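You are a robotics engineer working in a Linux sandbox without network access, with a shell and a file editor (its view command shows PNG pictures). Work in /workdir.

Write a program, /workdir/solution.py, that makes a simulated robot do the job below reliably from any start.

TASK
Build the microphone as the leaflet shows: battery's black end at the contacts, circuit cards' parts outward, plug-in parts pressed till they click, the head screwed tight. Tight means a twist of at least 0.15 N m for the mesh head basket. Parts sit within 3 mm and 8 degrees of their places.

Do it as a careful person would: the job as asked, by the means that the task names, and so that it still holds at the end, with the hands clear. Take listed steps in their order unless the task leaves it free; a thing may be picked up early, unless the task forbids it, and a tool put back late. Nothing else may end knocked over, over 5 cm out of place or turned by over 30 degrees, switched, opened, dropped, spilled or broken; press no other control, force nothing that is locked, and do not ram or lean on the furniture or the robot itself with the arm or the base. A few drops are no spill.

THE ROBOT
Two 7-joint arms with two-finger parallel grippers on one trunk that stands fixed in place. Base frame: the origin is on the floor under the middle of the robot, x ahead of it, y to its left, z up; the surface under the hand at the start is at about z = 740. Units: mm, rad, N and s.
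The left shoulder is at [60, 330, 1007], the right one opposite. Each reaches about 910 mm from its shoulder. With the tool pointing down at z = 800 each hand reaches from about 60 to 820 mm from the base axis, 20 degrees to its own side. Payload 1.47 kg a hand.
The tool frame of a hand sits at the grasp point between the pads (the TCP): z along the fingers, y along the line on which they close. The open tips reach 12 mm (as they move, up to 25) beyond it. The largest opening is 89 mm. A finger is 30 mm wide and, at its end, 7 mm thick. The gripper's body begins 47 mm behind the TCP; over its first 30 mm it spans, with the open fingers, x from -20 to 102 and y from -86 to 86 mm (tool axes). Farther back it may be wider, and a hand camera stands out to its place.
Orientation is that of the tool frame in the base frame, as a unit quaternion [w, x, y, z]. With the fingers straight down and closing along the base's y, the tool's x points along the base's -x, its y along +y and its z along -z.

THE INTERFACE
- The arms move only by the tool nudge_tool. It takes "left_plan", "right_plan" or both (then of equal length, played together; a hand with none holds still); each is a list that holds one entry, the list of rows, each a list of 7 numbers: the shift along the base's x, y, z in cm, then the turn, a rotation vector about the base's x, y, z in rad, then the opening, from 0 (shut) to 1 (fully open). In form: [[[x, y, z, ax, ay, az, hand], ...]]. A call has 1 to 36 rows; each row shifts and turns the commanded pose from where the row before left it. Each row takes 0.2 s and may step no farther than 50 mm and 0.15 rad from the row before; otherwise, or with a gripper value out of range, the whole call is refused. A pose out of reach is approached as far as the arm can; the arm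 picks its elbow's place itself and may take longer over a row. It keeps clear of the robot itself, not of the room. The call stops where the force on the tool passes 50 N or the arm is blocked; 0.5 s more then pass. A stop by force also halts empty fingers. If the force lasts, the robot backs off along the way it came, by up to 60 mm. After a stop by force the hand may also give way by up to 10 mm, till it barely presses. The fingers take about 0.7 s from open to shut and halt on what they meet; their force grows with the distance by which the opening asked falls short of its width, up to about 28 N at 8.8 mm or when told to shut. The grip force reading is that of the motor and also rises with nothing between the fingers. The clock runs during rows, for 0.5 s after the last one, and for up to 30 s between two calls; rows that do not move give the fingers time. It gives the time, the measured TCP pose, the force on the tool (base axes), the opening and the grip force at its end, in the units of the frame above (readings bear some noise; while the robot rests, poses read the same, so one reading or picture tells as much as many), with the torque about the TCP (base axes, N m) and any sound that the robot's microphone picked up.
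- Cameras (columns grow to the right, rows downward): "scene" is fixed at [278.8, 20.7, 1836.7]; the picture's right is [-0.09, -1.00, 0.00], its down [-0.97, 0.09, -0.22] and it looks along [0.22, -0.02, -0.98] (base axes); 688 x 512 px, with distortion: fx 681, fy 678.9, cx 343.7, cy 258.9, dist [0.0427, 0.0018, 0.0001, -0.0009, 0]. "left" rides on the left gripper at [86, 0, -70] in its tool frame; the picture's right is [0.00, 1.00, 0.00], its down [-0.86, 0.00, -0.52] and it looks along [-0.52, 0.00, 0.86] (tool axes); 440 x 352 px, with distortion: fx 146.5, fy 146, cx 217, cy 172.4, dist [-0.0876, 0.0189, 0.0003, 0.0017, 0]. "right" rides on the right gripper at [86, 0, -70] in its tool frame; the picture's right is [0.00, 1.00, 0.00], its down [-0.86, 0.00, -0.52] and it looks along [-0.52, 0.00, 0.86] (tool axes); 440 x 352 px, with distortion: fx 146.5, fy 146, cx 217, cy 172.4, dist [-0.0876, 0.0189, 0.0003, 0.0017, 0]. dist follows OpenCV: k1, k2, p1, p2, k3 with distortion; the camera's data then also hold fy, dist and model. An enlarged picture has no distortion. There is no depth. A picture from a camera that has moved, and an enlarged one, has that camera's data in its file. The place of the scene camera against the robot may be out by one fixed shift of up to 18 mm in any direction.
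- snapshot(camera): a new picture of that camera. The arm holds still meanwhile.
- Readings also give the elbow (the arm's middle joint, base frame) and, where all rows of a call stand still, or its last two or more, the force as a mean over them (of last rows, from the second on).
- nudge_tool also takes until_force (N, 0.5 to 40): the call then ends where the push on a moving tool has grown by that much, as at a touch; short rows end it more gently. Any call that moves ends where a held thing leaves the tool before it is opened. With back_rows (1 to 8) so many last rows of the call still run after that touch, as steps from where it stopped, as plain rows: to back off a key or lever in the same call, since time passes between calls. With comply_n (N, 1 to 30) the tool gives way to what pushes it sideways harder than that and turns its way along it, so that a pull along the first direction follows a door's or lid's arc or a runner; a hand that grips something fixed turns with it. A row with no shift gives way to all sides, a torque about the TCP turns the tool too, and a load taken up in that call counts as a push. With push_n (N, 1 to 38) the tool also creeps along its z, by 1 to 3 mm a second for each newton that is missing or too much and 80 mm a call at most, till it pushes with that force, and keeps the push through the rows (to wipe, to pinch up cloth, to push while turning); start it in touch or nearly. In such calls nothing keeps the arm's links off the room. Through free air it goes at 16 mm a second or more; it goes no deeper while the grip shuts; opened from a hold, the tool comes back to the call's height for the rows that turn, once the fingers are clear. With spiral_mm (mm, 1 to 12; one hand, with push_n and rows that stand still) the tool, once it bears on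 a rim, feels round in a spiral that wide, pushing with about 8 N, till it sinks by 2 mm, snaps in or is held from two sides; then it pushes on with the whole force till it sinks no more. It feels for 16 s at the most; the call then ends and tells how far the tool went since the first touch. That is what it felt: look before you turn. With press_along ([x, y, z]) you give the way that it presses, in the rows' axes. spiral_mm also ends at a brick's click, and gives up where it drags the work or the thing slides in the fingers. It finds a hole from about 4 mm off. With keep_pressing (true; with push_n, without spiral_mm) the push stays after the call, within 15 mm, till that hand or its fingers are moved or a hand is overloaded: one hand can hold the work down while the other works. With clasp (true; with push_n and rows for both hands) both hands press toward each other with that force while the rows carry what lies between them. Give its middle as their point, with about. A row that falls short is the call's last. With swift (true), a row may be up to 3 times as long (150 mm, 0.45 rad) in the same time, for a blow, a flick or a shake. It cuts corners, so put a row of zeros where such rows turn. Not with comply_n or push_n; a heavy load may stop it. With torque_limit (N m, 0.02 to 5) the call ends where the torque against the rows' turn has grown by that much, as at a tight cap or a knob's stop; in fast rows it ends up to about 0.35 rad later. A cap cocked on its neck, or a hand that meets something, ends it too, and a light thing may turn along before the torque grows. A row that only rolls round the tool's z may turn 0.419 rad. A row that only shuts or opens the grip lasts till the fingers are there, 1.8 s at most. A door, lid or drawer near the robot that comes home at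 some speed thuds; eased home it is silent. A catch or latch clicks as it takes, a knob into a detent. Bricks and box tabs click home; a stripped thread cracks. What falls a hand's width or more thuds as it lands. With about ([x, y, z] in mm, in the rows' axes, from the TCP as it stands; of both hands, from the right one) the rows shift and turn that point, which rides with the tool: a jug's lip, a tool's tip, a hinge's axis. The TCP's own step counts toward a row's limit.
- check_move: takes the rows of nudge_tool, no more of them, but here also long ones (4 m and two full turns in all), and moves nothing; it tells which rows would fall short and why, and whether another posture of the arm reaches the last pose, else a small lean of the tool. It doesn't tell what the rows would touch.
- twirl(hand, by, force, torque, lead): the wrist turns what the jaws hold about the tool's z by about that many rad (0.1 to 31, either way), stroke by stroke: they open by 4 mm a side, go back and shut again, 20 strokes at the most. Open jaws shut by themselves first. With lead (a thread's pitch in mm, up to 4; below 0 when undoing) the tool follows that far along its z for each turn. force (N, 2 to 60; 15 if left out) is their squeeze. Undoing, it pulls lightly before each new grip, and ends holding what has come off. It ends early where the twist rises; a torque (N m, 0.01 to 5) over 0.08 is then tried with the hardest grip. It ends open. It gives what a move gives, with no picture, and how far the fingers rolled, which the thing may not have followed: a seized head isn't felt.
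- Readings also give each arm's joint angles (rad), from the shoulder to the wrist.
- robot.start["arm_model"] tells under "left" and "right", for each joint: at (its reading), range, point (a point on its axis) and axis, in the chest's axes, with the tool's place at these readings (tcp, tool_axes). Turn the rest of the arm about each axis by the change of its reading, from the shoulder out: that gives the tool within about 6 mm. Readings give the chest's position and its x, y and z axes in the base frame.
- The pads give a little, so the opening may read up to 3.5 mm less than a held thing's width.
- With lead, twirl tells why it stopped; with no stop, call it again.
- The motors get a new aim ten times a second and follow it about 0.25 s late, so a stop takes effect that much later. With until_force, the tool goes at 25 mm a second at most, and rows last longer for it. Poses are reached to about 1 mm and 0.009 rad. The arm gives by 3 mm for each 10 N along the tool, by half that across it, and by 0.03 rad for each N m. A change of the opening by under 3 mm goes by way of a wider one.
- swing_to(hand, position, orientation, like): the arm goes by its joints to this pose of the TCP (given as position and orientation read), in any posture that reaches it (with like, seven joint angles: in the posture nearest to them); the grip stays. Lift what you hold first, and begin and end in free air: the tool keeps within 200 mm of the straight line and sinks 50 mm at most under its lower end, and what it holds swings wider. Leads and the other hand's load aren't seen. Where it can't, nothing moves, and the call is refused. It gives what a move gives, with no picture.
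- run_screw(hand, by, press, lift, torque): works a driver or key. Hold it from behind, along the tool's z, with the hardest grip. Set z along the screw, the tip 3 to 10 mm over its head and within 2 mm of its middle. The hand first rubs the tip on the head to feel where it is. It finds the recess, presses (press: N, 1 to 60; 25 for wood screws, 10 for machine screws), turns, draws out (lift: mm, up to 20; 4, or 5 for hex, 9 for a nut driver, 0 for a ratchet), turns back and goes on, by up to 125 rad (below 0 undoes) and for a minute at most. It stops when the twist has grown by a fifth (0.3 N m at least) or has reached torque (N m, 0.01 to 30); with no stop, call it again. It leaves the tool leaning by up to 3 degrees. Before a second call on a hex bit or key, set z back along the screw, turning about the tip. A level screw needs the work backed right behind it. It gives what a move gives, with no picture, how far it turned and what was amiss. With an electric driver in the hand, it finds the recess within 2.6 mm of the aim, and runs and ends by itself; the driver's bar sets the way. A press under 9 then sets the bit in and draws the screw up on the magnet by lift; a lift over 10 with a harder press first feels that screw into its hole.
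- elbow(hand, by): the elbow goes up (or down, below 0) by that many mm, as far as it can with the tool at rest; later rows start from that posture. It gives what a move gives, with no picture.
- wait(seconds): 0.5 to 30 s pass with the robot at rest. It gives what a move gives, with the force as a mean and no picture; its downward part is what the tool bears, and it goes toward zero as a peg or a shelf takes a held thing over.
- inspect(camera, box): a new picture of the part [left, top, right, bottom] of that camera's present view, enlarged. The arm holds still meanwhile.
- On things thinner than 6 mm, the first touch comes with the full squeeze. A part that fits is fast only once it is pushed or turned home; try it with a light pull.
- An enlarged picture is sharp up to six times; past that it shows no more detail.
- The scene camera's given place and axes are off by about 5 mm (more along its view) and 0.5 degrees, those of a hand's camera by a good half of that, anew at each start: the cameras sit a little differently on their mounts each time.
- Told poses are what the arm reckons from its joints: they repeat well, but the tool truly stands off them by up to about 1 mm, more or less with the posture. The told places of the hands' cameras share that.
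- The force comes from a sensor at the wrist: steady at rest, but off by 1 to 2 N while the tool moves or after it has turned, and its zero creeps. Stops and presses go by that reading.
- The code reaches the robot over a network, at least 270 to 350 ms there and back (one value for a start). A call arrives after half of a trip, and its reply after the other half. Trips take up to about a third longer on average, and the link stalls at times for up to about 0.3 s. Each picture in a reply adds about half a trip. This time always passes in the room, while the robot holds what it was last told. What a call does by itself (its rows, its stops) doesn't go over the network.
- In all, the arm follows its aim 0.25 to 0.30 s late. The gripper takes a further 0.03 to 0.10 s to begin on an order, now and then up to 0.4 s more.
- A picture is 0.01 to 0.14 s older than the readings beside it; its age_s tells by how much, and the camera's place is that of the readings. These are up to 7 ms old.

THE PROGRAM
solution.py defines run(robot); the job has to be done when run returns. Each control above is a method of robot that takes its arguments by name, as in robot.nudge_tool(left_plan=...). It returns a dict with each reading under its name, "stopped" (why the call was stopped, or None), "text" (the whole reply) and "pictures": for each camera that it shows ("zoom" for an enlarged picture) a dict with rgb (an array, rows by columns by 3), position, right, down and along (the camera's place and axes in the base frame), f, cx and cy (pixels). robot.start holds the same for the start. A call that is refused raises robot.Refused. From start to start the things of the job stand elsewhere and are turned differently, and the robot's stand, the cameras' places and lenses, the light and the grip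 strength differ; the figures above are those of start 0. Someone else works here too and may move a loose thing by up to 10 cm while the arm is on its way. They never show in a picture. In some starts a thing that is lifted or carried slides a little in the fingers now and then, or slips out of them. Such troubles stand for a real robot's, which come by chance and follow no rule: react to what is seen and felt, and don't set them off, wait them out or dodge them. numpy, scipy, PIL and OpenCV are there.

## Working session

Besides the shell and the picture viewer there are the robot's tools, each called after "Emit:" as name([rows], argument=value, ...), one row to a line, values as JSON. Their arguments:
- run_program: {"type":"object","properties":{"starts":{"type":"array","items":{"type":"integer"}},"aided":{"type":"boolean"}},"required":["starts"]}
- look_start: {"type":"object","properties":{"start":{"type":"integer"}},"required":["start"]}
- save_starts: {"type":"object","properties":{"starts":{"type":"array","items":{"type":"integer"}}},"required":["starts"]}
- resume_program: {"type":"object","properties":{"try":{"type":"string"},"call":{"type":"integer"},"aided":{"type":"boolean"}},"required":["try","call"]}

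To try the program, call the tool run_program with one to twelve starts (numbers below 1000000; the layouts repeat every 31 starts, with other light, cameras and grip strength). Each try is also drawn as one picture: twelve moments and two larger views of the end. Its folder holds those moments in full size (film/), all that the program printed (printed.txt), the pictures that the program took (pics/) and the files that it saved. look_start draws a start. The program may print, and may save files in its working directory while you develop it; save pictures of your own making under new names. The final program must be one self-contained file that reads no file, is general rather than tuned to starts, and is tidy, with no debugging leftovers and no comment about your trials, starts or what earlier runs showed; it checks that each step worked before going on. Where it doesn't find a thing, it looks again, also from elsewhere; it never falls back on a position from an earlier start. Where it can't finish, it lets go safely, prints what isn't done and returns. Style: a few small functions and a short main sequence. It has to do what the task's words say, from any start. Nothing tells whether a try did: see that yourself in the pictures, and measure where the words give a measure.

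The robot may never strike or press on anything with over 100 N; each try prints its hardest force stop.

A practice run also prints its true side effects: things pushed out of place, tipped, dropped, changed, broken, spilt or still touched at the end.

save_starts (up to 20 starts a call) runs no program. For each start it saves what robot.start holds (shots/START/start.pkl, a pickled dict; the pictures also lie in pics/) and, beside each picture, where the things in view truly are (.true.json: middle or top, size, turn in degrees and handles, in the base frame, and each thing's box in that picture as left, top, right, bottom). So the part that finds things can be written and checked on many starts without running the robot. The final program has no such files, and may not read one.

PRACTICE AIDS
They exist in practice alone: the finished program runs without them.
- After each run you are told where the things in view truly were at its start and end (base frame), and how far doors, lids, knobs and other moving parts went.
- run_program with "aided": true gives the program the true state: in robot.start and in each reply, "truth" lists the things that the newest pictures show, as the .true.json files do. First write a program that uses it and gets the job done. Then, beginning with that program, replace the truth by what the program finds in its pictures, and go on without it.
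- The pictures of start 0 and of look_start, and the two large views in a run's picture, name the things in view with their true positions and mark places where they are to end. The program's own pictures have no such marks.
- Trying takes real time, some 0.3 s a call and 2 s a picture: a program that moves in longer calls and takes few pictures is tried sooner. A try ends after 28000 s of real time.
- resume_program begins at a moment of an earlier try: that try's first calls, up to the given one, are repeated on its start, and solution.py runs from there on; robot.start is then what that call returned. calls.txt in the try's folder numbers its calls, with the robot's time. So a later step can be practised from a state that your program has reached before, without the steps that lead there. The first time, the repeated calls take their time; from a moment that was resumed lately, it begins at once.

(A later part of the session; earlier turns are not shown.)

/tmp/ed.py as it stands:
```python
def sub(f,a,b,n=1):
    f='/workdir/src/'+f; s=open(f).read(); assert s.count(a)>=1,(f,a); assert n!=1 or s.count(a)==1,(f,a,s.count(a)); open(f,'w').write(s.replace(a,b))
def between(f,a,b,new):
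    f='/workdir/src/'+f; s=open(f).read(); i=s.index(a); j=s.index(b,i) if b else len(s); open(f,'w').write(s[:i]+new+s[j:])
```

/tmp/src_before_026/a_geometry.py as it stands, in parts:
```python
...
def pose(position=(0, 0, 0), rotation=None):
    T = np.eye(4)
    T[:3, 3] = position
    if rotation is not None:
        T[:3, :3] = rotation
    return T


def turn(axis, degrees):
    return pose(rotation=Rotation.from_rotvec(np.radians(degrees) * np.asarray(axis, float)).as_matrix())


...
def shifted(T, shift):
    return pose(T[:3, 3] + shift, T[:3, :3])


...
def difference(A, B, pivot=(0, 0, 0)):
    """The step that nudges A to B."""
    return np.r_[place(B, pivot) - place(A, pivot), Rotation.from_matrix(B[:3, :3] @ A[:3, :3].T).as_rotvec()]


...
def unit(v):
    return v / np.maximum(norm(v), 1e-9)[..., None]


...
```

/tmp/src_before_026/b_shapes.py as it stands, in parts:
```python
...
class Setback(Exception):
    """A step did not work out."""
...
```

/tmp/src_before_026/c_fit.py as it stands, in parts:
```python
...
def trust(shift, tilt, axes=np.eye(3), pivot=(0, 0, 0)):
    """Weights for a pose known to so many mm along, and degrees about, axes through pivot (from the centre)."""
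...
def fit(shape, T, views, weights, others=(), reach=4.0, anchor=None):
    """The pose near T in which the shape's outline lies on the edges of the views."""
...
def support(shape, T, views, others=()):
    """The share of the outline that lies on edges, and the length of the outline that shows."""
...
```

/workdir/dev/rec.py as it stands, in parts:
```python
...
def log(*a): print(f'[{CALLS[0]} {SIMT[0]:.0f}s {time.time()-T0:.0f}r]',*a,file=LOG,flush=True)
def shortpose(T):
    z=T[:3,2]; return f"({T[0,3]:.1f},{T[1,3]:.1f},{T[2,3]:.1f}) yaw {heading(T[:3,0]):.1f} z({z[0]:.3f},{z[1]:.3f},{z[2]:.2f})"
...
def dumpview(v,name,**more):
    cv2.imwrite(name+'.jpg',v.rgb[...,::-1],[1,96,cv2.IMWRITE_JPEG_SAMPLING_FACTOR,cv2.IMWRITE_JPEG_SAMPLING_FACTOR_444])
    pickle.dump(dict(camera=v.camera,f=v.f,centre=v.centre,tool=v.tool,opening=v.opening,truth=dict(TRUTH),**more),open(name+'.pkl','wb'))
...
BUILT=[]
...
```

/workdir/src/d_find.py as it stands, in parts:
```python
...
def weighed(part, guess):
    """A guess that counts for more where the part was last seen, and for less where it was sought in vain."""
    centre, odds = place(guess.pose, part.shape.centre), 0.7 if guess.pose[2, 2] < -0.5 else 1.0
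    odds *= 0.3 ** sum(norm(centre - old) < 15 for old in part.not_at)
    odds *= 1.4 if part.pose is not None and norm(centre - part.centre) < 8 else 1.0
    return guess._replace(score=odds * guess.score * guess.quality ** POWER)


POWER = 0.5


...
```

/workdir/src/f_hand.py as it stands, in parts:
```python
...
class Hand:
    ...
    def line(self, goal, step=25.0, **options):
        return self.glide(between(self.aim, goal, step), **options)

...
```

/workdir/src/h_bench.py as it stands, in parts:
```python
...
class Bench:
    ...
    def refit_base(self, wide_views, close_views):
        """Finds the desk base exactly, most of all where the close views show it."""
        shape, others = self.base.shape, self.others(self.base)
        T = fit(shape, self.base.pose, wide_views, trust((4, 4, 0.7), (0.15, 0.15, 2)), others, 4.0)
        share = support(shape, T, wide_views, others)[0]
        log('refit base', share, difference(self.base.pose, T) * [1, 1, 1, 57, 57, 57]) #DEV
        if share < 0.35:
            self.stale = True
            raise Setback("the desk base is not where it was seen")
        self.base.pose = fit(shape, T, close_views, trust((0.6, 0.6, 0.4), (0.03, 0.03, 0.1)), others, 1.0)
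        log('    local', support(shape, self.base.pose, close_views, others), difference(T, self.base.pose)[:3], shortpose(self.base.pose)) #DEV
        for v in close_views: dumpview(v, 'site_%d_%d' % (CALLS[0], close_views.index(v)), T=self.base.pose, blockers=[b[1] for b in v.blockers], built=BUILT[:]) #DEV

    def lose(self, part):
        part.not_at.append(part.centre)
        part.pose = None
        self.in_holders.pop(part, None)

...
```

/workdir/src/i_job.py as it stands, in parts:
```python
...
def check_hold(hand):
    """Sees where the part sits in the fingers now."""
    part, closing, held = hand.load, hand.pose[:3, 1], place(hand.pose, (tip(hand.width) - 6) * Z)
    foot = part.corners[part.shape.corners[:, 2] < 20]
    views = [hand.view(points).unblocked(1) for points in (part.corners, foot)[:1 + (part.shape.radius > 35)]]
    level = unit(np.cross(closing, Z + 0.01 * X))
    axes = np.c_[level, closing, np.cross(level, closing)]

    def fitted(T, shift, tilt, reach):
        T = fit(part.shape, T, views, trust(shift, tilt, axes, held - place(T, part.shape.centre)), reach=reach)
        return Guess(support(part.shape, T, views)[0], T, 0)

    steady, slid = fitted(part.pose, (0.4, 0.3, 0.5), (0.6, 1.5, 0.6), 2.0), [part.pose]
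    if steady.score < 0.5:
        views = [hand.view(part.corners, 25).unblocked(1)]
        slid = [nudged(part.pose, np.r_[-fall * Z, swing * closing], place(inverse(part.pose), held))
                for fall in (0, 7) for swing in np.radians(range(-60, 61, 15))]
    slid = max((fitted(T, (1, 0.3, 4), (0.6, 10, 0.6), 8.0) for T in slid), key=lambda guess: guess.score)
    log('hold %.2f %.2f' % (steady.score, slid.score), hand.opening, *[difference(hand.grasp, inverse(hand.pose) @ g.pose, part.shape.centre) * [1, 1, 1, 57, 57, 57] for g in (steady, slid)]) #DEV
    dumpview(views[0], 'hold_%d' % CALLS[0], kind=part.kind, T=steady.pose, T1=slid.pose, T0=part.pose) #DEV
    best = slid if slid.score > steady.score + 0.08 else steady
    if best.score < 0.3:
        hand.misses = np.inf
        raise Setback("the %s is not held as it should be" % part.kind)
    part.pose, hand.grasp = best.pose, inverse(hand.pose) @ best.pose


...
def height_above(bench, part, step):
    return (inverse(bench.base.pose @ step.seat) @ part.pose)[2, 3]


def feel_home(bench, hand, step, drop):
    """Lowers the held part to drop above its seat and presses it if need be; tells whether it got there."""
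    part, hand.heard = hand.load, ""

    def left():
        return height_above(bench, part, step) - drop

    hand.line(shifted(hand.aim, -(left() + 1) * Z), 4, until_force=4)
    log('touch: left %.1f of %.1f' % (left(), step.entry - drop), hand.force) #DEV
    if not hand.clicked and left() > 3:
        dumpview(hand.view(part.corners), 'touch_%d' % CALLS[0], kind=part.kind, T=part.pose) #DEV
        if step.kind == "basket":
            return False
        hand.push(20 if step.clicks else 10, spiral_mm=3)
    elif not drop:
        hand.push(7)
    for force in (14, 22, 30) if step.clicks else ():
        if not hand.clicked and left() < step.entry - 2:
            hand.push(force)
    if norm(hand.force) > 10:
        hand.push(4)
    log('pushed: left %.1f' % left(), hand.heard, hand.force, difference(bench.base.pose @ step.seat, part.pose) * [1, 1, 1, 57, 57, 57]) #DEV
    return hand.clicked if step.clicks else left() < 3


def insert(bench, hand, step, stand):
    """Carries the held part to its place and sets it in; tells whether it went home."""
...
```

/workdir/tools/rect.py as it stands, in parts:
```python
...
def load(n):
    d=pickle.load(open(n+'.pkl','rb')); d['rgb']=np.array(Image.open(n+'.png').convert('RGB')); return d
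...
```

```bash
cd /workdir; for d in runs/024* runs/025*; do echo $d $(grep -E "refit base|local|=====" $d/log.txt | awk '/=====/{k=$5} /refit base/{a=$6} /local/{s=$5; gsub(/[(,]/,"",s); printf "%s:%.2f/%.2f ",substr(k,1,4),a,s}'); done; for d in runs/025*; do echo $d; grep -E "SETBACK|FAILED" $d/log.txt | cut -c1-100 | awk '{$2="";$3=""; print}' | head -8; done
```

```text
runs/024_start1 batt:0.65/0.70 rubb:0.67/0.75 mute:0.59/0.71 gain:0.72/0.69 batt:0.68/0.67 fram:0.46/0.58 card:0.65/0.68 card:0.61/0.61 card:0.58/0.53 tube:0.51/0.61 deck:0.50/0.47 sadd:0.56/0.49 caps:0.64/0.60 bras:0.59/0.63 bask:0.54/0.57 pop:0.57/0.72
runs/024_start2 batt:0.56/0.65 rubb:0.62/0.79 mute:0.67/0.76 gain:0.73/0.69 batt:0.58/0.70 batt:0.63/0.74 batt:0.54/0.74 fram:0.68/0.75 card:0.68/0.71 card:0.60/0.61 tube:0.63/0.63 deck:0.54/0.62 sadd:0.64/0.69 caps:0.74/0.60 bras:0.55/0.60 bask:0.58/0.60 pop:0.52/0.63 pop:0.53/0.72 pop:0.56/0.66 pop:0.56/0.63
runs/025_start12 batt:0.67/0.66 rubb:0.64/0.73 mute:0.75/0.75 gain:0.47/0.54 batt:0.58/0.59
runs/025_start13 batt:0.69/0.78 rubb:0.61/0.79 mute:0.64/0.78 gain:0.53/0.51 batt:0.60/0.57 fram:0.71/0.65 card:0.56/0.59
runs/025_start14 batt:0.70/0.64 rubb:0.44/0.72 mute:0.54/0.61 gain:0.63/0.61 batt:0.64/0.71 fram:0.74/0.71 card:0.64/0.61 card:0.48/0.23
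runs/025_start3 batt:0.61/0.59 rubb:0.55/0.82 mute:0.67/0.69 gain:0.68/0.66 batt:0.71/0.71 fram:0.71/0.72 card:0.72/0.76 card:0.60/0.62 tube:0.67/0.63 deck:0.62/0.55 sadd:0.66/0.72 caps:0.71/0.90 bras:0.67/0.63 bask:0.53/0.54 bask:0.57/0.52 bask:0.57/0.53 bask:0.64/0.64
runs/025_start4 batt:0.71/0.69 rubb:0.40/0.65 mute:0.61/0.66
runs/025_start9 batt:0.68/0.83 rubb:0.67/0.70 mute:0.75/0.82 gain:0.62/0.62 batt:0.74/0.75 fram:0.53/0.69 card:0.64/0.64 card:0.65/0.66 tube:0.66/0.62 deck:0.62/0.55 sadd:0.55/0.41 caps:0.59/0.57 bras:0.58/0.57
runs/025_start12
[154   SETBACK no free way for the right hand
[154   SETBACK no free way for the right hand
[247   SETBACK no free way for the left hand
[250   SETBACK no free way for the left hand
[252   SETBACK no free way for the left hand
[254   SETBACK no free way for the left hand
[256   SETBACK no free way for the left hand
[258   SETBACK no free way for the left hand
runs/025_start13
[93   SETBACK the battery is not where it was seen
[322   SETBACK no free way for the right hand
[324   SETBACK no free way for the right hand
[327   SETBACK no free way for the right hand
[329   SETBACK no free way for the right hand
[331   SETBACK no free way for the right hand
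[376   SETBACK the card is not held as it should be
runs/025_start14
[168   SETBACK no free way for the right hand
[168   SETBACK no free way for the right hand
[168   SETBACK no free way for the right hand
[262   SETBACK no free way for the left hand
[265   SETBACK no free way for the left hand
[267   SETBACK no free way for the left hand
[271   SETBACK no free way for the left hand
[375   SETBACK the card does not sit in its place
runs/025_start3
[149   SETBACK the desk base is not where it was seen
[240   SETBACK there is no room to take the gain knob
[334   SETBACK no free way for the left hand
[336   SETBACK no free way for the left hand
[338   SETBACK no free way for the left hand
[341   SETBACK no free way for the left hand
[343   SETBACK no free way for the left hand
[345   SETBACK no free way for the left hand
runs/025_start4
[195   SETBACK the gain knob is not where it was seen
[237   SETBACK no free way for the right hand
[237   SETBACK no free way for the right hand
[239   SETBACK no free way for the right hand
[239   SETBACK no free way for the right hand
[241   SETBACK no free way for the right hand
[241   SETBACK no free way for the right hand
[243   SETBACK no free way for the right hand
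runs/025_start9
[263   SETBACK no free way for the left hand
[265   SETBACK no free way for the left hand
[267   SETBACK no free way for the left hand
[270   SETBACK no free way for the left hand
[272   SETBACK no free way for the left hand
[276   SETBACK no free way for the right hand
[369   SETBACK the desk base is not where it was seen
[497   SETBACK the right hand did not get through: out of reach
```

```bash
cd /workdir; cat > /tmp/e1.py <<'EOF'
import sys; sys.path.insert(0,'/tmp')
from ed import *
sub('d_find.py',"guess.quality ** POWER)\n\n\nPOWER = 0.5\n","guess.quality ** 0.5)\n")
sub('i_job.py',"""    level = unit(np.cross(closing, Z + 0.01 * X))
""","""    if support(part.shape, part.pose, views)[1] < 15:
        return log('hold hidden', hand.opening) #DEV
        return
    level = unit(np.cross(closing, Z + 0.01 * X))
""")
sub('i_job.py','''"""Sees where the part sits in the fingers now."""''','''"""Sees where the part sits in the fingers now, unless they hide it."""''')
sub('i_job.py',"""def feel_home(bench, hand, step, drop):""","""def tap_in(bench, hand, step):
    \"\"\"Taps a card gently on the rim, a little aside each time, till it dips into its slots.\"\"\"
    start, height = hand.aim, step.entry + 3.5
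    for count in range(25):
        aside = 0.3 * np.sqrt(count) * turn(Z, 137.5 * count)[:3, 0]
        hand.line(pose((start[:3, 3] + aside) * [1, 1, 0] + (hand.aim[2, 3] + height - height_above(bench, hand.load, step)) * Z,
                       start[:3, :3]), 4)
        hand.line(shifted(hand.aim, (step.entry - 6 - height) * Z), 0.7, until_force=2.5)
        height = height_above(bench, hand.load, step) + 1.5
        log('tap', count, 'height %.1f' % (height - 1.5 - step.entry), difference(bench.base.pose @ step.seat, hand.load.pose)[:2], hand.force) #DEV
        if height < step.entry - 3:
            return


def feel_home(bench, hand, step, drop):""")
sub('i_job.py',"""    hand.line(shifted(hand.aim, -(left() + 1) * Z), 4, until_force=4)
    log('touch""","""    if step.kind == "card":
        tap_in(bench, hand, step)
    hand.line(shifted(hand.aim, -(left() + 1) * Z), 4, until_force=4)
    log('touch""")
between('h_bench.py',"        share = support(shape, T, wide_views, others)[0]\n","    def lose(","""        exact = fit(shape, T, close_views, trust((0.6, 0.6, 0.4), (0.03, 0.03, 0.1)), others, 1.0)
        shares = [support(shape, T, wide_views, others)[0], support(shape, exact, close_views, others)[0]]
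        log('refit base', np.round(shares, 2), difference(self.base.pose, T) * [1, 1, 1, 57, 57, 57], difference(T, exact)[:3], shortpose(exact)) #DEV
        for v in close_views: dumpview(v, 'site_%d_%d' % (CALLS[0], close_views.index(v)), T=exact, blockers=[b[1] for b in v.blockers], built=BUILT[:]) #DEV
        if min(shares) < 0.33:
            self.stale = True
            raise Setback("the desk base is not where it was seen")
        self.base.pose = exact

""")
EOF
python3 /tmp/e1.py && ./build.sh dev/exp2.py && grep -n "def refit_base" -A16 src/h_bench.py | cut -c1-150
```

```text
183:    def refit_base(self, wide_views, close_views):
184-        """Finds the desk base exactly, most of all where the close views show it."""
185-        shape, others = self.base.shape, self.others(self.base)
186-        T = fit(shape, self.base.pose, wide_views, trust((4, 4, 0.7), (0.15, 0.15, 2)), others, 4.0)
187-        exact = fit(shape, T, close_views, trust((0.6, 0.6, 0.4), (0.03, 0.03, 0.1)), others, 1.0)
188-        shares = [support(shape, T, wide_views, others)[0], support(shape, exact, close_views, others)[0]]
189-        log('refit base', np.round(shares, 2), difference(self.base.pose, T) * [1, 1, 1, 57, 57, 57], difference(T, exact)[:3], shortpose(exact)) 
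190-        for v in close_views: dumpview(v, 'site_%d_%d' % (CALLS[0], close_views.index(v)), T=exact, blockers=[b[1] for b in v.blockers], built=BUI
191-        if min(shares) < 0.33:
192-            self.stale = True
193-            raise Setback("the desk base is not where it was seen")
194-        self.base.pose = exact
195-
196-    def lose(self, part):
197-        part.not_at.append(part.centre)
198-        part.pose = None
199-        self.in_holders.pop(part, None)
```

Emit:
run_program(starts=[5,11,13,10,17,4], aided=true)

```text
start 5: the program ran to its end; ended at 1496 s after 811 calls; force stops 0; side effects: none; picture: runs/027_start5/film.png
truly, at the start (base frame, mm): microphone desk base middle [728.0, -162.0, 768.0], turned 176.0 degrees; rubber damping ring middle [454.0, -69.0, 753.0], turned -174.0 degrees; preamp circuit card middle [731.0, 150.0, 780.0], turned -90.0 degrees; preamp circuit card middle [731.0, 225.0, 780.0], turned -90.0 degrees; microphone body tube middle [474.0, 22.0, 785.0], turned 107.0 degrees; brass trim ring middle [635.0, -295.0, 765.0], turned -90.0 degrees; nine volt battery middle [488.0, 194.0, 758.0], turned 69.0 degrees; microphone frame middle [859.0, -35.0, 770.0], turned 91.0 degrees; capsule deck middle [868.0, 198.0, 749.0], turned 70.0 degrees; capsule saddle middle [627.0, -39.0, 761.0], turned -154.0 degrees; microphone capsule middle [705.0, -21.0, 754.0], turned -80.0 degrees; mesh head basket middle [574.0, -185.0, 785.0], turned -180.0 degrees; battery cover middle [482.0, 265.0, 760.0], turned -92.0 degrees; gain knob middle [447.0, 134.0, 749.0], turned 8.0 degrees; mute button cap middle [578.0, -378.0, 756.0], turned 127.0 degrees; pop filter middle [695.0, -430.0, 850.0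], turned -90.0 degrees
truly, at the end (base frame, mm): microphone desk base middle [729.0, -162.0, 768.0], turned 176.0 degrees; rubber damping ring middle [726.0, -201.0, 780.0], turned -59.0 degrees; preamp circuit card middle [725.0, -209.0, 844.0], turned -3.0 degrees; preamp circuit card middle [726.0, -194.0, 844.0], turned 178.0 degrees; microphone body tube middle [726.0, -202.0, 843.0], turned 27.0 degrees; brass trim ring middle [726.0, -201.0, 887.0], turned -139.0 degrees; nine volt battery middle [796.0, -143.0, 782.0], turned 176.0 degrees; microphone frame middle [726.0, -202.0, 831.0], turned 178.0 degrees; capsule deck middle [726.0, -202.0, 889.0], turned -3.0 degrees; capsule saddle middle [726.0, -202.0, 898.0], turned 176.0 degrees; microphone capsule middle [726.0, -202.0, 923.0], turned 176.0 degrees; mesh head basket middle [726.0, -202.0, 928.0], turned 164.0 degrees; battery cover middle [796.0, -142.0, 784.0], turned 176.0 degrees; gain knob middle [666.0, -110.0, 785.0], turned -85.0 degrees; mute button cap middle [662.0, -162.0, 783.0], turned 87.0 degrees; pop filter middle [732.0, -117.0, 874.0], turned 177.0 degrees
the right hand did not get to its place: 
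the frame is not where it was seen
the frame is not where it was seen
done 15 calls 811 sim 1496.2 real 1665 cpu 313 MB 583

start 11: the program ran to its end; ended at 1184 s after 635 calls; force stops 0; side effects: none; picture: runs/027_start11/film.png
truly, at the start (base frame, mm): microphone desk base middle [644.0, -162.0, 768.0], turned -90.0 degrees; rubber damping ring middle [445.0, -224.0, 752.0], turned 56.0 degrees; preamp circuit card middle [727.0, 98.0, 780.0], turned -90.0 degrees; preamp circuit card middle [728.0, 173.0, 780.0], turned -90.0 degrees; microphone body tube middle [830.0, -210.0, 764.0], turned -82.0 degrees; brass trim ring middle [628.0, -346.0, 765.0], turned -90.0 degrees; nine volt battery middle [669.0, 134.0, 758.0], turned 132.0 degrees; microphone frame middle [654.0, 99.0, 772.0], turned -132.0 degrees; capsule deck middle [509.0, 136.0, 758.0], turned 156.0 degrees; capsule saddle middle [485.0, 229.0, 761.0], turned 159.0 degrees; microphone capsule middle [786.0, 74.0, 754.0], turned 145.0 degrees; mesh head basket middle [543.0, -314.0, 785.0], turned 167.0 degrees; battery cover middle [551.0, 256.0, 760.0], turned -59.0 degrees; gain knob middle [491.0, -160.0, 758.0], turned 97.0 degrees; mute button cap middle [566.0, -399.0, 756.0], turned -21.0 degrees; pop filter middle [687.0, -482.0, 850.0], turned -90.0 degrees
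truly, at the end (base frame, mm): microphone desk base middle [645.0, -162.0, 768.0], turned -91.0 degrees; rubber damping ring middle [685.0, -162.0, 780.0], turned 144.0 degrees; preamp circuit card middle [677.0, -162.0, 844.0], turned -91.0 degrees; preamp circuit card middle [693.0, -162.0, 844.0], turned 89.0 degrees; microphone body tube middle [686.0, -162.0, 843.0], turned 178.0 degrees; brass trim ring middle [685.0, -163.0, 887.0], turned 30.0 degrees; nine volt battery middle [620.0, -96.0, 782.0], turned -90.0 degrees; microphone frame middle [685.0, -162.0, 831.0], turned 89.0 degrees; capsule deck middle [685.0, -162.0, 889.0], turned 89.0 degrees; capsule saddle middle [685.0, -162.0, 898.0], turned -90.0 degrees; microphone capsule middle [685.0, -162.0, 923.0], turned 89.0 degrees; mesh head basket middle [685.0, -162.0, 928.0], turned -40.0 degrees; battery cover middle [621.0, -96.0, 784.0], turned -90.0 degrees; gain knob middle [597.0, -227.0, 785.0], turned -84.0 degrees; mute button cap middle [650.0, -228.0, 783.0], turned 89.0 degrees; pop filter middle [600.0, -161.0, 874.0], turned -91.0 degrees
done 15 calls 635 sim 1183.9 real 1342 cpu 191 MB 583

start 13: the program ran to its end; ended at 1932 s after 1011 calls; force stops 0; side effects: none; picture: runs/027_start13/film.png
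truly, at the start (base frame, mm): microphone desk base middle [732.0, -149.0, 767.0], turned -178.0 degrees; rubber damping ring middle [482.0, -70.0, 756.0], turned -70.0 degrees; preamp circuit card middle [731.0, 100.0, 780.0], turned -90.0 degrees; preamp circuit card middle [731.0, 175.0, 780.0], turned -90.0 degrees; microphone body tube middle [839.0, 262.0, 763.0], turned -72.0 degrees; brass trim ring middle [635.0, -345.0, 765.0], turned -90.0 degrees; nine volt battery middle [555.0, 11.0, 758.0], turned -79.0 degrees; microphone frame middle [577.0, -211.0, 805.0], turned 135.0 degrees; capsule deck middle [704.0, 242.0, 758.0], turned 155.0 degrees; capsule saddle middle [585.0, 164.0, 761.0], turned 162.0 degrees; microphone capsule middle [461.0, -165.0, 752.0], turned 175.0 degrees; mesh head basket middle [676.0, -570.0, 785.0], turned 103.0 degrees; battery cover middle [568.0, 335.0, 751.0], turned 74.0 degrees; gain knob middle [515.0, -400.0, 758.0], turned 25.0 degrees; mute button cap middle [606.0, -31.0, 756.0], turned -7.0 degrees; pop filter middle [695.0, -480.0, 850.0], turned -90.0 degrees
truly, at the end (base frame, mm): microphone desk base middle [731.0, -148.0, 767.0], turned -177.0 degrees; rubber damping ring middle [734.0, -188.0, 778.0], turned -143.0 degrees; preamp circuit card middle [735.0, -181.0, 842.0], turned -177.0 degrees; preamp circuit card middle [736.0, -196.0, 842.0], turned 3.0 degrees; microphone body tube middle [735.0, -188.0, 841.0], turned 71.0 degrees; brass trim ring middle [737.0, -188.0, 886.0], turned -178.0 degrees; nine volt battery middle [797.0, -120.0, 779.0], turned -177.0 degrees; microphone frame middle [734.0, -188.0, 830.0], turned -177.0 degrees; capsule deck middle [736.0, -188.0, 887.0],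 turned -177.0 degrees; capsule saddle middle [736.0, -188.0, 896.0], turned -177.0 degrees; microphone capsule middle [737.0, -188.0, 922.0], turned 3.0 degrees; mesh head basket middle [737.0, -188.0, 926.0], turned 80.0 degrees; battery cover middle [796.0, -120.0, 781.0], turned -177.0 degrees; gain knob middle [664.0, -103.0, 785.0], turned -108.0 degrees; mute button cap middle [666.0, -156.0, 783.0], turned 2.0 degrees; pop filter middle [732.0, -103.0, 873.0], turned -176.0 degrees
the battery does not sit in its place
the right hand did not get to its place: 
the battery cover does not go in
the battery cover has shifted in the fingers
the battery cover is not where it was seen
the tube slipped out of the fingers
the capsule does not go in
done 15 calls 1011 sim 1931.8 real 2019 cpu 387 MB 584

start 10: the program ran to its end; ended at 628 s after 287 calls; force stops 0; side effects: none; picture: runs/027_start10/film.png
truly, at the start (base frame, mm): microphone desk base middle [593.0, 1.0, 768.0], turned -88.0 degrees; rubber damping ring middle [442.0, -13.0, 756.0], turned 9.0 degrees; preamp circuit card middle [665.0, 264.0, 780.0], turned -88.0 degrees; preamp circuit card middle [662.0, 339.0, 780.0], turned -88.0 degrees; microphone body tube middle [756.0, 330.0, 776.0], turned -126.0 degrees; brass trim ring middle [584.0, -184.0, 765.0], turned -88.0 degrees; nine volt battery middle [593.0, 162.0, 758.0], turned 135.0 degrees; microphone frame middle [389.0, 133.0, 796.0], turned -95.0 degrees; capsule deck middle [462.0, 416.0, 758.0], turned 169.0 degrees; capsule saddle middle [474.0, 117.0, 761.0], turned 150.0 degrees; microphone capsule middle [564.0, 356.0, 761.0], turned 86.0 degrees; mesh head basket middle [710.0, -344.0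, 785.0], turned -49.0 degrees; battery cover middle [538.0, 298.0, 760.0], turned 106.0 degrees; gain knob middle [528.0, -164.0, 758.0], turned 117.0 degrees; mute button cap middle [768.0, -252.0, 749.0], turned -82.0 degrees; pop filter middle [649.0, -317.0, 850.0], turned -88.0 degrees
truly, at the end (base frame, mm): microphone desk base middle [593.0, 1.0, 768.0], turned -88.0 degrees; rubber damping ring middle [633.0, 2.0, 780.0], turned 101.0 degrees; preamp circuit card middle [665.0, 264.0, 780.0], turned -88.0 degrees; preamp circuit card middle [662.0, 339.0, 780.0], turned -88.0 degrees; microphone body tube middle [756.0, 330.0, 776.0], turned -126.0 degrees; brass trim ring middle [584.0, -184.0, 765.0], turned -88.0 degrees; nine volt battery middle [566.0, 67.0, 782.0], turned -88.0 degrees; microphone frame middle [389.0, 133.0, 796.0], turned -95.0 degrees; capsule deck middle [462.0, 416.0, 758.0], turned 169.0 degrees; capsule saddle middle [474.0, 117.0, 761.0], turned 150.0 degrees; microphone capsule middle [564.0, 356.0, 761.0], turned 86.0 degrees; mesh head basket middle [710.0, -344.0, 785.0], turned -49.0 degrees; battery cover middle [538.0, 298.0, 760.0], turned 106.0 degrees; gain knob middle [528.0, -164.0, 758.0], turned 117.0 degrees; mute button cap middle [439.0, -122.0, 758.0], turned 150.0 degrees; pop filter middle [649.0, -317.0, 850.0], turned -88.0 degrees
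the fingers did not get round the mute cap
the fingers did not get round the mute cap
the fingers did not get round the mute cap
the fingers did not get round the mute cap
FAILED Setback('giving up')
done 2 calls 287 sim 627.4 real 808 cpu 178 MB 587

start 17: the program ran to its end; ended at 1437 s after 707 calls; force stops 0; side effects: none; picture: runs/027_start17/film.png
truly, at the start (base frame, mm): microphone desk base middle [487.0, -130.0, 768.0], turned -5.0 degrees; rubber damping ring middle [422.0, 203.0, 756.0], turned 41.0 degrees; preamp circuit card middle [681.0, 150.0, 780.0], turned -90.0 degrees; preamp circuit card middle [681.0, 225.0, 780.0], turned -90.0 degrees; microphone body tube middle [679.0, -142.0, 785.0], turned -6.0 degrees; brass trim ring middle [585.0, -295.0, 765.0], turned -90.0 degrees; nine volt battery middle [417.0, 125.0, 758.0], turned 26.0 degrees; microphone frame middle [719.0, 79.0, 805.0], turned -78.0 degrees; capsule deck middle [661.0, 311.0, 758.0], turned -76.0 degrees; capsule saddle middle [524.0, 331.0, 753.0], turned 5.0 degrees; microphone capsule middle [615.0, 220.0, 754.0], turned 145.0 degrees; mesh head basket middle [510.0, -397.0, 785.0], turned 20.0 degrees; battery cover middle [429.0, 11.0, 760.0], turned -127.0 degrees; gain knob middle [645.0, 36.0, 758.0], turned 103.0 degrees; mute button cap middle [770.0, -395.0, 749.0], turned 32.0 degrees; pop filter middle [645.0, -430.0, 850.0], turned -90.0 degrees
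truly, at the end (base frame, mm): microphone desk base middle [486.0, -130.0, 768.0], turned -5.0 degrees; rubber damping ring middle [490.0, -90.0, 780.0], turned -39.0 degrees; preamp circuit card middle [488.0, -97.0, 844.0], turned -6.0 degrees; preamp circuit card middle [490.0, -83.0, 844.0], turned 174.0 degrees; microphone body tube middle [490.0, -90.0, 843.0], turned -135.0 degrees; brass trim ring middle [489.0, -90.0, 887.0], turned 55.0 degrees; nine volt battery middle [418.0, -150.0, 782.0], turned -5.0 degrees; microphone frame middle [489.0, -90.0, 831.0], turned -5.0 degrees; capsule deck middle [489.0, -90.0, 889.0], turned 175.0 degrees; capsule saddle middle [489.0, -90.0, 898.0], turned -5.0 degrees; microphone capsule middle [489.0, -90.0, 923.0], turned -5.0 degrees; mesh head basket middle [489.0, -90.0, 928.0], turned 2.0 degrees; battery cover middle [418.0, -149.0, 784.0], turned 176.0 degrees; gain knob middle [548.0, -183.0, 785.0], turned 23.0 degrees; mute button cap middle [552.0, -131.0, 783.0], turned 85.0 degrees; pop filter middle [482.0, -175.0, 874.0], turned -5.0 degrees
the fingers did not get round the mute cap
done 15 calls 707 sim 1437.0 real 1723 cpu 380 MB 587

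start 4: the program ran to its end; ended at 312 s after 173 calls; force stops 0; side effects: none; picture: runs/027_start4/film.png
truly, at the start (base frame, mm): microphone desk base middle [550.0, -60.0, 768.0], turned -90.0 degrees; rubber damping ring middle [681.0, 29.0, 756.0], turned -124.0 degrees; preamp circuit card middle [631.0, 200.0, 780.0], turned -90.0 degrees; preamp circuit card middle [631.0, 275.0, 780.0], turned -90.0 degrees; microphone body tube middle [389.0, 312.0, 785.0], turned -124.0 degrees; brass trim ring middle [535.0, -245.0, 765.0], turned -90.0 degrees; nine volt battery middle [576.0, 158.0, 758.0], turned -166.0 degrees; microphone frame middle [343.0, 207.0, 796.0], turned -172.0 degrees; capsule deck middle [384.0, 79.0, 758.0], turned -15.0 degrees; capsule saddle middle [643.0, 316.0, 761.0], turned 25.0 degrees; microphone capsule middle [680.0, 205.0, 754.0], turned 137.0 degrees; mesh head basket middle [452.0, -258.0, 785.0], turned -107.0 degrees; battery cover middle [426.0, 167.0, 760.0], turned 129.0 degrees; gain knob middle [331.0, -155.0, 749.0], turned 116.0 degrees; mute button cap middle [532.0, -448.0, 756.0], turned 123.0 degrees; pop filter middle [595.0, -380.0, 850.0], turned -90.0 degrees
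truly, at the end (base frame, mm): microphone desk base middle [550.0, -60.0, 768.0], turned -90.0 degrees; rubber damping ring middle [591.0, -60.0, 780.0], turned 173.0 degrees; preamp circuit card middle [631.0, 200.0, 780.0], turned -90.0 degrees; preamp circuit card middle [631.0, 275.0, 780.0], turned -90.0 degrees; microphone body tube middle [389.0, 312.0, 785.0], turned -124.0 degrees; brass trim ring middle [535.0, -245.0, 765.0], turned -90.0 degrees; nine volt battery middle [526.0, 7.0, 782.0], turned -90.0 degrees; microphone frame middle [343.0, 207.0, 796.0], turned -172.0 degrees; capsule deck middle [384.0, 79.0, 758.0], turned -15.0 degrees; capsule saddle middle [643.0, 316.0, 761.0], turned 25.0 degrees; microphone capsule middle [680.0, 205.0, 754.0], turned 137.0 degrees; mesh head basket middle [452.0, -258.0, 785.0], turned -107.0 degrees; battery cover middle [426.0, 167.0, 760.0], turned 129.0 degrees; gain knob middle [331.0, -155.0, 749.0], turned 116.0 degrees; mute button cap middle [555.0, -126.0, 783.0], turned -180.0 degrees; pop filter middle [595.0, -380.0, 850.0], turned -90.0 degrees
no hand gets near the gain knob
no hand gets near the gain knob
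no hand gets near the gain knob
no hand gets near the gain knob
no hand gets near the gain knob
no hand gets near the gain knob
no hand gets near the gain knob
no hand gets near the gain knob
no hand gets near the gain knob
no hand gets near the gain knob
no hand gets near the gain knob
no hand gets near the gain knob
no hand gets near the gain knob
no hand gets near the gain knob
no hand gets near the gain knob
no hand gets near the gain knob
no hand gets near the gain knob
no hand gets near the gain knob
no hand gets near the gain knob
no hand gets near the gain knob
no hand gets near the gain knob
no hand gets near the gain knob
no hand gets near the gain knob
no hand gets near the gain knob
FAILED Setback('giving up')
done 3 calls 173 sim 310.4 real 1430 cpu 847 MB 583
```

```bash
cd /workdir; for d in runs/027_start{5,11,13,17}; do echo $d; awk '/===== card/{f=1} /===== tube/{f=0} f' $d/log.txt | grep -E "=====|touch|pushed|SETBACK|SEAT| tap |hand over|hold" | cut -c1-150 | sed 's/ [0-9]*s [0-9]*r\]/]/; s/SEAT card \[[^]]*\]/SEAT/'; done
```

```text
runs/027_start5
[461] ===== card left 5.4 2 [-19.54   0.    50.03] lean 20 slope 20 22
[475] hold 0.72 0.73 2.0 [-0.1   0.01 -0.06  0.01 -0.19  0.04] [-0.15  0.01 -0.07  0.   -0.33  0.04]
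[475] ===== hand over ['2.0 slope 20', '2.0 slope 40']
[479] hand over [-0.15 -0.04 -0.39 -0.   -0.    0.02] (0.8246963703841793, 251.3008512855962)
[487] hold 0.89 0.89 2.0 [ 0.07 -0.08 -0.01  0.08  0.1  -0.08] [ 0.48 -0.09 -0.5   0.07  1.61 -0.1 ]
[495] hold 0.86 0.76 2.0 [-0.1  -0.   -0.01  0.03 -0.15 -0.16] [ 2.67 -0.04  0.69  0.04  4.21 -0.13]
[500] tap 0 height -1.4 [ 0.33 -0.53] [-0.2 -0.1  0.8]
[502] tap 1 height -6.2 [-1.6  -0.04] [0.4 0.6 0.5]
[503] touch: left -1.8 of 32.0 [-0.3  0.6  0.2]
[503] pushed: left -1.8  [-0.3  0.6  0.2] [-1.98 -0.09 32.2   0.05  0.55 -0.11]
[507] SEAT [-0.01  0.61 -0.31 -1.07 -0.21  0.1 ] TRUE off [-0.7   0.94  0.7 ] yaw 2 til
[507] ===== card right 2.8 27.8 [ 0.    1.06 53.45] lean 45 slope 46 47.8
[518] hold 0.80 0.82 28.0 [ 0.11 -0.04  0.16  0.2   0.77 -0.1 ] [ 2.53 -0.    2.58  0.13  7.14 -0.09]
[526] hold 0.80 0.62 28.0 [ 0.23 -0.09  0.22 -0.05  0.65  0.14] [ 1.22 -0.05  2.06 -0.01  4.27  0.1 ]
[530] tap 0 height -6.6 [0.02 0.8 ] [ 0.4 -0.4 -0.2]
[531] touch: left -1.1 of 44.0 [ 0.  -0.5 -0.2]
[531] pushed: left -1.1  [ 0.  -0.5 -0.2] [-0.58  0.7  20.88  0.12 -0.05  0.07]
[535] SEAT [-0.26  0.02 -0.72  1.04 -0.03  0.9 ] TRUE off [-0.72 -0.14  0.7 ] yaw 1 til
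runs/027_start11
[270] ===== card right 2.0 27.8 [ 0.    0.04 53.94] lean 30 slope 33 47.8
[281] hold 0.87 0.87 27.9 [ 0.49  0.57  0.36 -0.51  0.79 -0.38] [ 0.03  0.56  0.92 -0.52  0.87 -0.36]
[288] hold 0.88 0.88 27.9 [-0.06  0.14 -0.06 -0.05 -0.14 -0.29] [ 0.1   0.14 -0.25 -0.05 -0.17 -0.3 ]
[294] tap 0 height -6.1 [0.15 0.23] [-0.1  0.  -0.2]
[295] touch: left -1.3 of 44.0 [ 0.3  0.  -0.2]
[295] pushed: left -1.3  [ 0.3  0.  -0.2] [-0.15  0.13 20.72 -0.    0.05 -0.12]
[299] SEAT [-0.29  0.05  1.05  0.15 -0.23 -0.23] TRUE off [-0.02  0.    0.7 ] yaw -1 til
[299] ===== card left 5.8 2 [-8.64  0.   46.92] lean 75 slope 75 22
[310] hold 0.85 0.87 2.1 [-0.03 -0.03 -0.02  0.01  0.24  0.21] [ 0.   -0.04 -0.12  0.01  0.47  0.21]
[310] ===== hand over ['2.0 slope 75', '2.0 slope 0']
[314] hand over [-1.    0.19  0.21 -0.    0.01 -0.01] (0.8303515142819659, 235.46368451536748)
[324] hold 0.94 0.94 2.1 [-0.1   0.15 -0.07 -0.   -0.17 -0.12] [-0.15  0.15 -0.04 -0.   -0.26 -0.12]
[331] hold 0.91 0.90 2.1 [ 0.01 -0.1   0.03  0.07  0.05  0.18] [ 0.08 -0.09 -0.08  0.07  0.19  0.17]
[337] tap 0 height -0.1 [-0.43 -0.48] [0.2 0.3 0.8]
[339] tap 1 height -0.1 [ 0.28 -1.02] [-0.1  0.   0.6]
[341] tap 2 height 0.1 [ 0.43 -1.22] [0.  0.  0.6]
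[343] tap 3 height -0.1 [-0.52 -0.68] [0.1 0.4 0.7]
[345] tap 4 height 0.2 [-0.45 -1.03] [0.  0.1 0.5]
[347] tap 5 height -0.1 [ 0.75 -2.23] [0.2 0.  0.7]
[349] tap 6 height -6.9 [-0.55 -0.23] [0.3 0.  0. ]
[350] touch: left -1.5 of 44.0 [ 0.  -0.1  0.1]
[350] pushed: left -1.5  [ 0.  -0.1  0.1] [-0.39  0.16 20.49  0.18 -0.05 -0.12]
[354] SEAT [ 0.26  0.01  0.14  0.03  0.54 -0.16] TRUE off [1.02 0.   0.7 ] yaw -1 tilt 0
runs/027_start13
[552] ===== card right 2.2 2 [-11.31   0.    56.2 ] lean 45 slope 45 22
[565] hold hidden 1.9
[572] hold hidden 1.9
[579] tap 0 height -5.8 [ 1.57 -0.05] [0.2 0.  0. ]
[580] touch: left 8.7 of 44.0 [-0.3  0.   0. ]
[582]     nudge_tool {'push_n': 10.0, 'press_along': [0, 0, -1], 'spiral_mm': 3} {'stopped': 'stopped in row 8 (right hand): it sank and b
[582] pushed: left -8.1  [ 0.  -0.8  0. ] [ 0.83  0.22 13.87 -0.59 -1.24 -0.34]
[586] SEAT [ 0.22  0.12  0.95 -0.3   0.04  0.72] TRUE off [ 2.27 -0.02 -0.3 ] yaw 0 ti
[586] ===== card left 3.5 2 [ 9.95 -0.   59.49] lean 60 slope 60 22
[598] hold hidden 1.9
[606] hold hidden 1.9
[610] tap 0 height 1.9 [1.58 0.15] [0.1 0.2 0.8]
[612] tap 1 height -6.7 [0.95 0.  ] [ 0.1  0.1 -0.3]
[613] touch: left -0.7 of 44.0 [-0.2 -0.2 -0.2]
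[613] pushed: left -0.7  [-0.2 -0.2 -0.2] [ 0.85 -0.4  21.25 -0.18  0.37 -0.29]
[617] SEAT [-0.06 -0.01 -0.63  1.27  0.53 -0.09] TRUE off [ 1.54 -1.09 -0.3 ] yaw 0 ti
runs/027_start17
[349] ===== card left 1.0 2 [ 5.05 -0.   54.68] lean 15 slope 15 22
[362] hold 0.73 0.74 2.0 [ 0.13  0.05  0.04 -0.03  0.24  0.06] [ 0.17  0.11 -0.03 -0.15  0.3  -0.01]
[369] hold 0.76 0.88 2.0 [ 0.15  0.03  0.07 -0.03  0.28 -0.01] [ 0.97 -0.    1.6  -0.02  2.34 -0.02]
[374] tap 0 height 1.7 [-0.36  0.25] [0.1 0.1 0.6]
[376] tap 1 height 1.9 [-0.26  0.05] [-0.1 -0.1  0.4]
[378] tap 2 height 1.8 [-0.16  0.25] [0.2 0.  0.5]
[380] tap 3 height -6.6 [0.83 0.49] [ 0.2 -0.1 -0.1]
[381] touch: left -0.4 of 44.0 [-0.3  0.2  0.1]
[381] pushed: left -0.4  [-0.3  0.2  0.1] [ 0.13 -0.01 21.59 -0.04  0.01  0.36]
[385] SEAT [-0.04 -0.1   1.11  0.38 -0.2  -0.63] TRUE off [ 0.12 -0.9   0.7 ] yaw -2 ti
[385] ===== card left 1.0 2 [-5.05  0.   54.68] lean 15 slope 15 22
[398] hold 0.78 0.81 2.0 [-0.08  0.04 -0.01 -0.05 -0.21  0.1 ] [ 0.33  0.03 -0.92 -0.05  0.32  0.1 ]
[405] hold 0.83 0.84 2.0 [ 0.67  0.    0.32 -0.03  1.22  0.03] [ 0.34  0.01  1.2  -0.03  0.9   0.02]
[409] tap 0 height 1.7 [0.2  0.01] [0.  0.1 0.3]
[411] tap 1 height 1.9 [-0.46 -0.18] [0.3 0.1 0.7]
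[413] tap 2 height -6.3 [ 0.76 -0.2 ] [-0.1  0.  -0.2]
[414] touch: left -1.5 of 44.0 [ 0.9  0.4 -0.2]
[414] pushed: left -1.5  [ 0.9  0.4 -0.2] [ 0.51 -0.34 20.46 -0.35 -0.14 -0.05]
[418] SEAT [ 0.15  0.23 -2.21 -0.4   0.25 -0.31] TRUE off [0.91 0.2  0.7 ] yaw -1 tilt 
```

```bash
cd /workdir; awk '/STATE 2/{f=1} f' runs/027_start10/log.txt | grep -E "=====|touch|pushed|SETBACK|SEAT|hold|examine|at part|survey|set down" | cut -c1-190 | sed 's/ [0-9]*s [0-9]*r\]/]/' | head -70; echo;  awk '/STATE 3/{f=1} f' runs/027_start4/log.txt | cut -c1-190 | head -12; grep survey runs/027_start4/log.txt | cut -c1-400
```

```text
[149] ===== mute cap right 5.4 14.8 [-0.57  2.13  7.4 ] lean 90 slope 16 26.8
[155] examine mute cap ['888/0.56', '972/0.57', '890/0.56', '635/0.33', '53/0.03', '340/0.19', '628/0.33', '392/0.19', '885/0.56'] (760.4,-253.1,748.5) yaw 98.1 z(0.990,0.140,-0.01
[155] ===== mute cap right 5.5 14.8 [ 0.06 -8.3   7.4 ] lean 90 slope 15 34.8
[160] examine mute cap ['984/0.61', '985/0.62', '982/0.61', '386/0.22', '283/0.17', '446/0.22', '3/0.00', '965/0.60', '210/0.12'] (761.0,-253.6,748.6) yaw 98.8 z(0.988,0.153,-0.01)
[165] at part [0.14 0.98 3.38] [-2.1  0.7  3.6]
[167] SETBACK the fingers did not get round the mute cap
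[167] ===== mute cap right 8.0 14.8 [-4.43 -1.09  7.4 ] lean 90 slope 15 34.8
[171] examine mute cap ['997/0.62', '996/0.62', '997/0.62', '254/0.15', '285/0.17', '123/0.06', '25/0.01', '254/0.15', '0/0.00'] (761.0,-253.5,748.4) yaw 98.5 z(0.989,0.147,-0.00) 
[176] at part [0.01 1.58 4.51] [-0.4 -0.3  0.8]
[178] SETBACK the fingers did not get round the mute cap
[178] ===== mute cap right 11.0 14.8 [-4.43 -1.09  7.4 ] lean 90 slope 15 34.8
[182] examine mute cap ['829/0.52', '828/0.52', '828/0.52', '426/0.22', '390/0.21', '0/0.00', '337/0.16', '0/0.00', '431/0.22'] (761.2,-254.0,748.9) yaw 100.2 z(0.984,0.177,-0.00) 
[187] at part [-1.36  1.24  4.29] [-0.8  0.   1.5]
[189] SETBACK the fingers did not get round the mute cap
[189] ===== mute cap right 13.8 14.8 [-1.09  4.43  7.4 ] lean 90 slope 15 34.8
[193] examine mute cap ['1084/0.68', '1088/0.68', '1091/0.68', '539/0.29', '339/0.20', '187/0.10', '55/0.03', '548/0.30'] (761.0,-253.3,748.7) yaw 98.1 z(0.990,0.141,-0.00) [-0.18 
[198] at part [-0.09  1.41  6.44] [-1.1 -0.5  0.9]
[200] SETBACK the fingers did not get round the mute cap
[200] ===== mute cap right 17.0 14.8 [ 1.09 -4.43  7.4 ] lean 90 slope 15 34.8
[204] examine mute cap ['886/0.55', '880/0.55', '885/0.55', '331/0.20', '421/0.24', '221/0.12', '178/0.11'] (760.9,-251.3,751.5) yaw -23.0 z(0.991,0.135,0.01) [-0.15  1.88  2.88 -0
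[209] at part [0.78 0.43 2.24] [0.6 0.6 2.6]
[212] hold 0.55 0.76 15.1 [ 0.56 -0.01  0.78  0.02 -0.91  0.06] [ 0.38 -0.01  1.83  0.04  1.05  0.04]
[212] ===== relay mute cap 2.8 slope 16
[214] hold 0.79 0.82 15.1 [-0.03 -0.06  0.12  0.18 -0.46  0.02] [-0.28 -0.05  0.39  0.17 -1.07  0.03]
[215] set down mute cap 1.3230917577641321 (443.8,-116.5,759.2) yaw 145.7 z(-0.497,-0.868,-0.00)
[217] ===== mute cap left 3.0 17.8 [ 0.   -3.38 10.63] lean 45 slope 45 37.8
[223] examine mute cap ['1320/0.78', '1325/0.69', '1322/0.78', '722/0.40', '380/0.22', '546/0.33', '505/0.28', '109/0.06', '1329/0.70'] (435.2,-129.2,757.6) yaw 150.3 z(0.495,0.869
[223] ===== mute cap left 3.0 17.8 [ 0.   -4.09 11.34] lean 45 slope 46 37.8
[227] examine mute cap ['1059/0.62', '1173/0.61', '1065/0.62', '697/0.38', '381/0.22', '445/0.26', '389/0.22', '732/0.49', '685/0.42'] (441.4,-116.6,757.4) yaw -29.7 z(-0.495,-0.86
[227] ===== mute cap left 3.1 17.8 [ 0.   -4.09 11.34] lean 45 slope 45 37.8
[231] examine mute cap ['1332/0.78', '1349/0.70', '1336/0.78', '990/0.56', '633/0.37', '610/0.34', '649/0.39', '320/0.19', '262/0.15'] (435.1,-129.2,757.9) yaw 150.5 z(0.493,0.870,
[231] ===== mute cap left 2.8 17.8 [ 0.   -3.38 10.63] lean 45 slope 45 37.8
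[235] examine mute cap ['1426/0.84', '1551/0.81', '1425/0.84', '825/0.45', '398/0.23', '585/0.33', '614/0.37', '1551/0.81', '1552/0.81'] (442.5,-116.0,757.2) yaw -29.8 z(-0.496,-0.
[235] ===== mute cap left 3.2 17.8 [ 0.   -4.09 11.34] lean 45 slope 45 37.8
[239] examine mute cap ['1393/0.82', '1414/0.74', '1397/0.82', '962/0.58', '546/0.31', '586/0.35', '650/0.40', '242/0.12', '1414/0.74'] (434.6,-130.0,761.7) yaw 150.4 z(0.493,0.870
[239] ===== mute cap left 2.2 17.8 [ 0.   -0.55 13.46] lean 45 slope 46 37.8
[243] examine mute cap ['1177/0.69', '1337/0.69', '1185/0.69', '665/0.36', '345/0.20', '491/0.27', '526/0.31', '1338/0.69', '1340/0.69'] (441.7,-116.8,757.7) yaw -28.9 z(-0.483,-0.
[243] ===== mute cap left 3.0 17.8 [ 0.   -3.38 10.63] lean 45 slope 45 37.8
[247] examine mute cap ['1404/0.83', '1409/0.74', '1408/0.83', '984/0.56', '634/0.37', '584/0.35', '555/0.31', '256/0.14', '166/0.09'] (435.1,-129.1,757.9) yaw 150.4 z(0.494,0.869,
[247] ===== mute cap left 2.8 17.8 [ 0.   -3.38 10.63] lean 45 slope 45 37.8
[251] examine mute cap ['1498/0.88', '1640/0.86', '1496/0.88', '1030/0.59', '608/0.38', '714/0.47', '669/0.41', '287/0.16', '1640/0.86'] (442.2,-116.2,757.7) yaw -29.7 z(-0.495,-0.
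[251] ===== mute cap left 3.0 17.8 [ 0.   -3.38 10.63] lean 45 slope 45 37.8
[255] examine mute cap ['1364/0.80', '1415/0.74', '1369/0.81', '875/0.48', '515/0.30', '601/0.34', '638/0.38', '154/0.08', '878/0.49'] (435.0,-128.8,757.5) yaw 150.3 z(0.495,0.869,
[255] ===== mute cap left 3.0 17.8 [ 0.   -4.09 11.34] lean 45 slope 45 37.8
[259] examine mute cap ['1480/0.87', '1591/0.83', '1477/0.87', '1015/0.61', '570/0.32', '728/0.48', '563/0.31', '786/0.43', '1590/0.83'] (442.1,-116.3,758.2) yaw -29.6 z(-0.495,-0.
[259] ===== mute cap left 2.8 17.8 [ 0.   -3.38 10.63] lean 45 slope 45 37.8
[263] examine mute cap ['1286/0.76', '1313/0.69', '1287/0.76', '995/0.56', '642/0.38', '624/0.37', '575/0.32', '1297/0.68', '353/0.21'] (435.6,-129.4,758.1) yaw 150.2 z(0.497,0.867
[263] ===== mute cap left 2.7 17.8 [ 0.   -3.38 10.63] lean 45 slope 45 37.8
[267] examine mute cap ['1345/0.79', '1492/0.78', '1346/0.79', '999/0.60', '594/0.39', '732/0.48', '686/0.42', '1492/0.78', '1477/0.77'] (441.9,-116.1,758.4) yaw -29.6 z(-0.494,-0.
[267] ===== mute cap left 2.8 17.8 [ 0.   -3.38 10.63] lean 45 slope 45 37.8
[271] examine mute cap ['1367/0.81', '1420/0.75', '1366/0.81', '1045/0.59', '681/0.40', '621/0.37', '579/0.32', '1424/0.75', '1422/0.75'] (435.1,-128.8,757.8) yaw 150.2 z(0.498,0.8
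[271] ===== mute cap left 2.8 17.8 [ 0.   -3.38 10.63] lean 45 slope 45 37.8
[275] examine mute cap ['1294/0.76', '1404/0.73', '1294/0.76', '994/0.60', '490/0.28', '721/0.48', '589/0.39', '216/0.12', '1389/0.73'] (442.1,-116.5,758.3) yaw -29.7 z(-0.496,-0.8
[275] ===== mute cap left 2.8 17.8 [ 0.   -3.38 10.63] lean 45 slope 45 37.8
[279] examine mute cap ['1403/0.83', '1420/0.74', '1405/0.83', '993/0.57', '640/0.38', '607/0.36', '549/0.31', '174/0.09', '366/0.20'] (435.0,-129.0,758.0) yaw 150.4 z(0.494,0.869,
[279] ===== mute cap left 2.7 17.8 [ 0.   -3.38 10.63] lean 45 slope 45 37.8
[283] examine mute cap ['1453/0.85', '1604/0.84', '1453/0.85', '939/0.57', '446/0.26', '716/0.47', '667/0.41', '1604/0.84', '1595/0.83'] (442.3,-116.1,757.5) yaw -29.7 z(-0.495,-0.
[283] ===== mute cap left 3.1 17.8 [ 0.   -3.38 10.63] lean 45 slope 45 37.8
[287] examine mute cap ['1124/0.67', '1176/0.62', '1124/0.67', '837/0.46', '754/0.44', '718/0.40', '568/0.35', '236/0.12', '264/0.15'] (433.9,-130.7,762.3) yaw 150.4 z(0.494,0.870,

[173 310s 528r] STATE 3 at call 173
[173 310s 538r] relay spot [ 394.24 -118.37  749.15] onward 11 of 14 0.8745912800688205
[173 310s 547r] relay spot [485.06 106.3  748.99] onward 12 of 14 0.966836957431386
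[173 310s 562r] relay spot [394.62 -13.37 749.08] onward 13 of 14 0.8745912800688209
[173 310s 578r] relay spot [545.33 181.08 748.93] onward 9 of 14 1.0022314104975487
[173 310s 580r] SETBACK no hand gets near the gain knob
[173 310s 595r] relay spot [ 394.24 -118.37  749.15] onward 11 of 14 0.8745912800688205
[173 310s 612r] relay spot [485.06 106.3  748.99] onward 12 of 14 0.966836957431386
[173 310s 627r] relay spot [394.62 -13.37 749.08] onward 13 of 14 0.8745912800688209
[173 310s 640r] relay spot [545.33 181.08 748.93] onward 9 of 14 1.0022314104975487
[173 310s 641r] SETBACK no hand gets near the gain knob
[173 310s 653r] relay spot [ 394.24 -118.37  749.15] onward 11 of 14 0.8745912800688205
[87 103s 134r] survey base 0.76 mat (529.5,-58.9,749.1) yaw -90.2 z(0.000,0.001,1.00)
[87 103s 302r] survey battery 0.55 rubber ring 0.82 mute cap 0.79 gain knob 0.53 (BAD e535 t76) battery cover 0.90 frame 0.58 tube 0.67 deck 0.83 saddle 0.80 capsule 0.62 basket 0.37 (BAD e8 t0)
```

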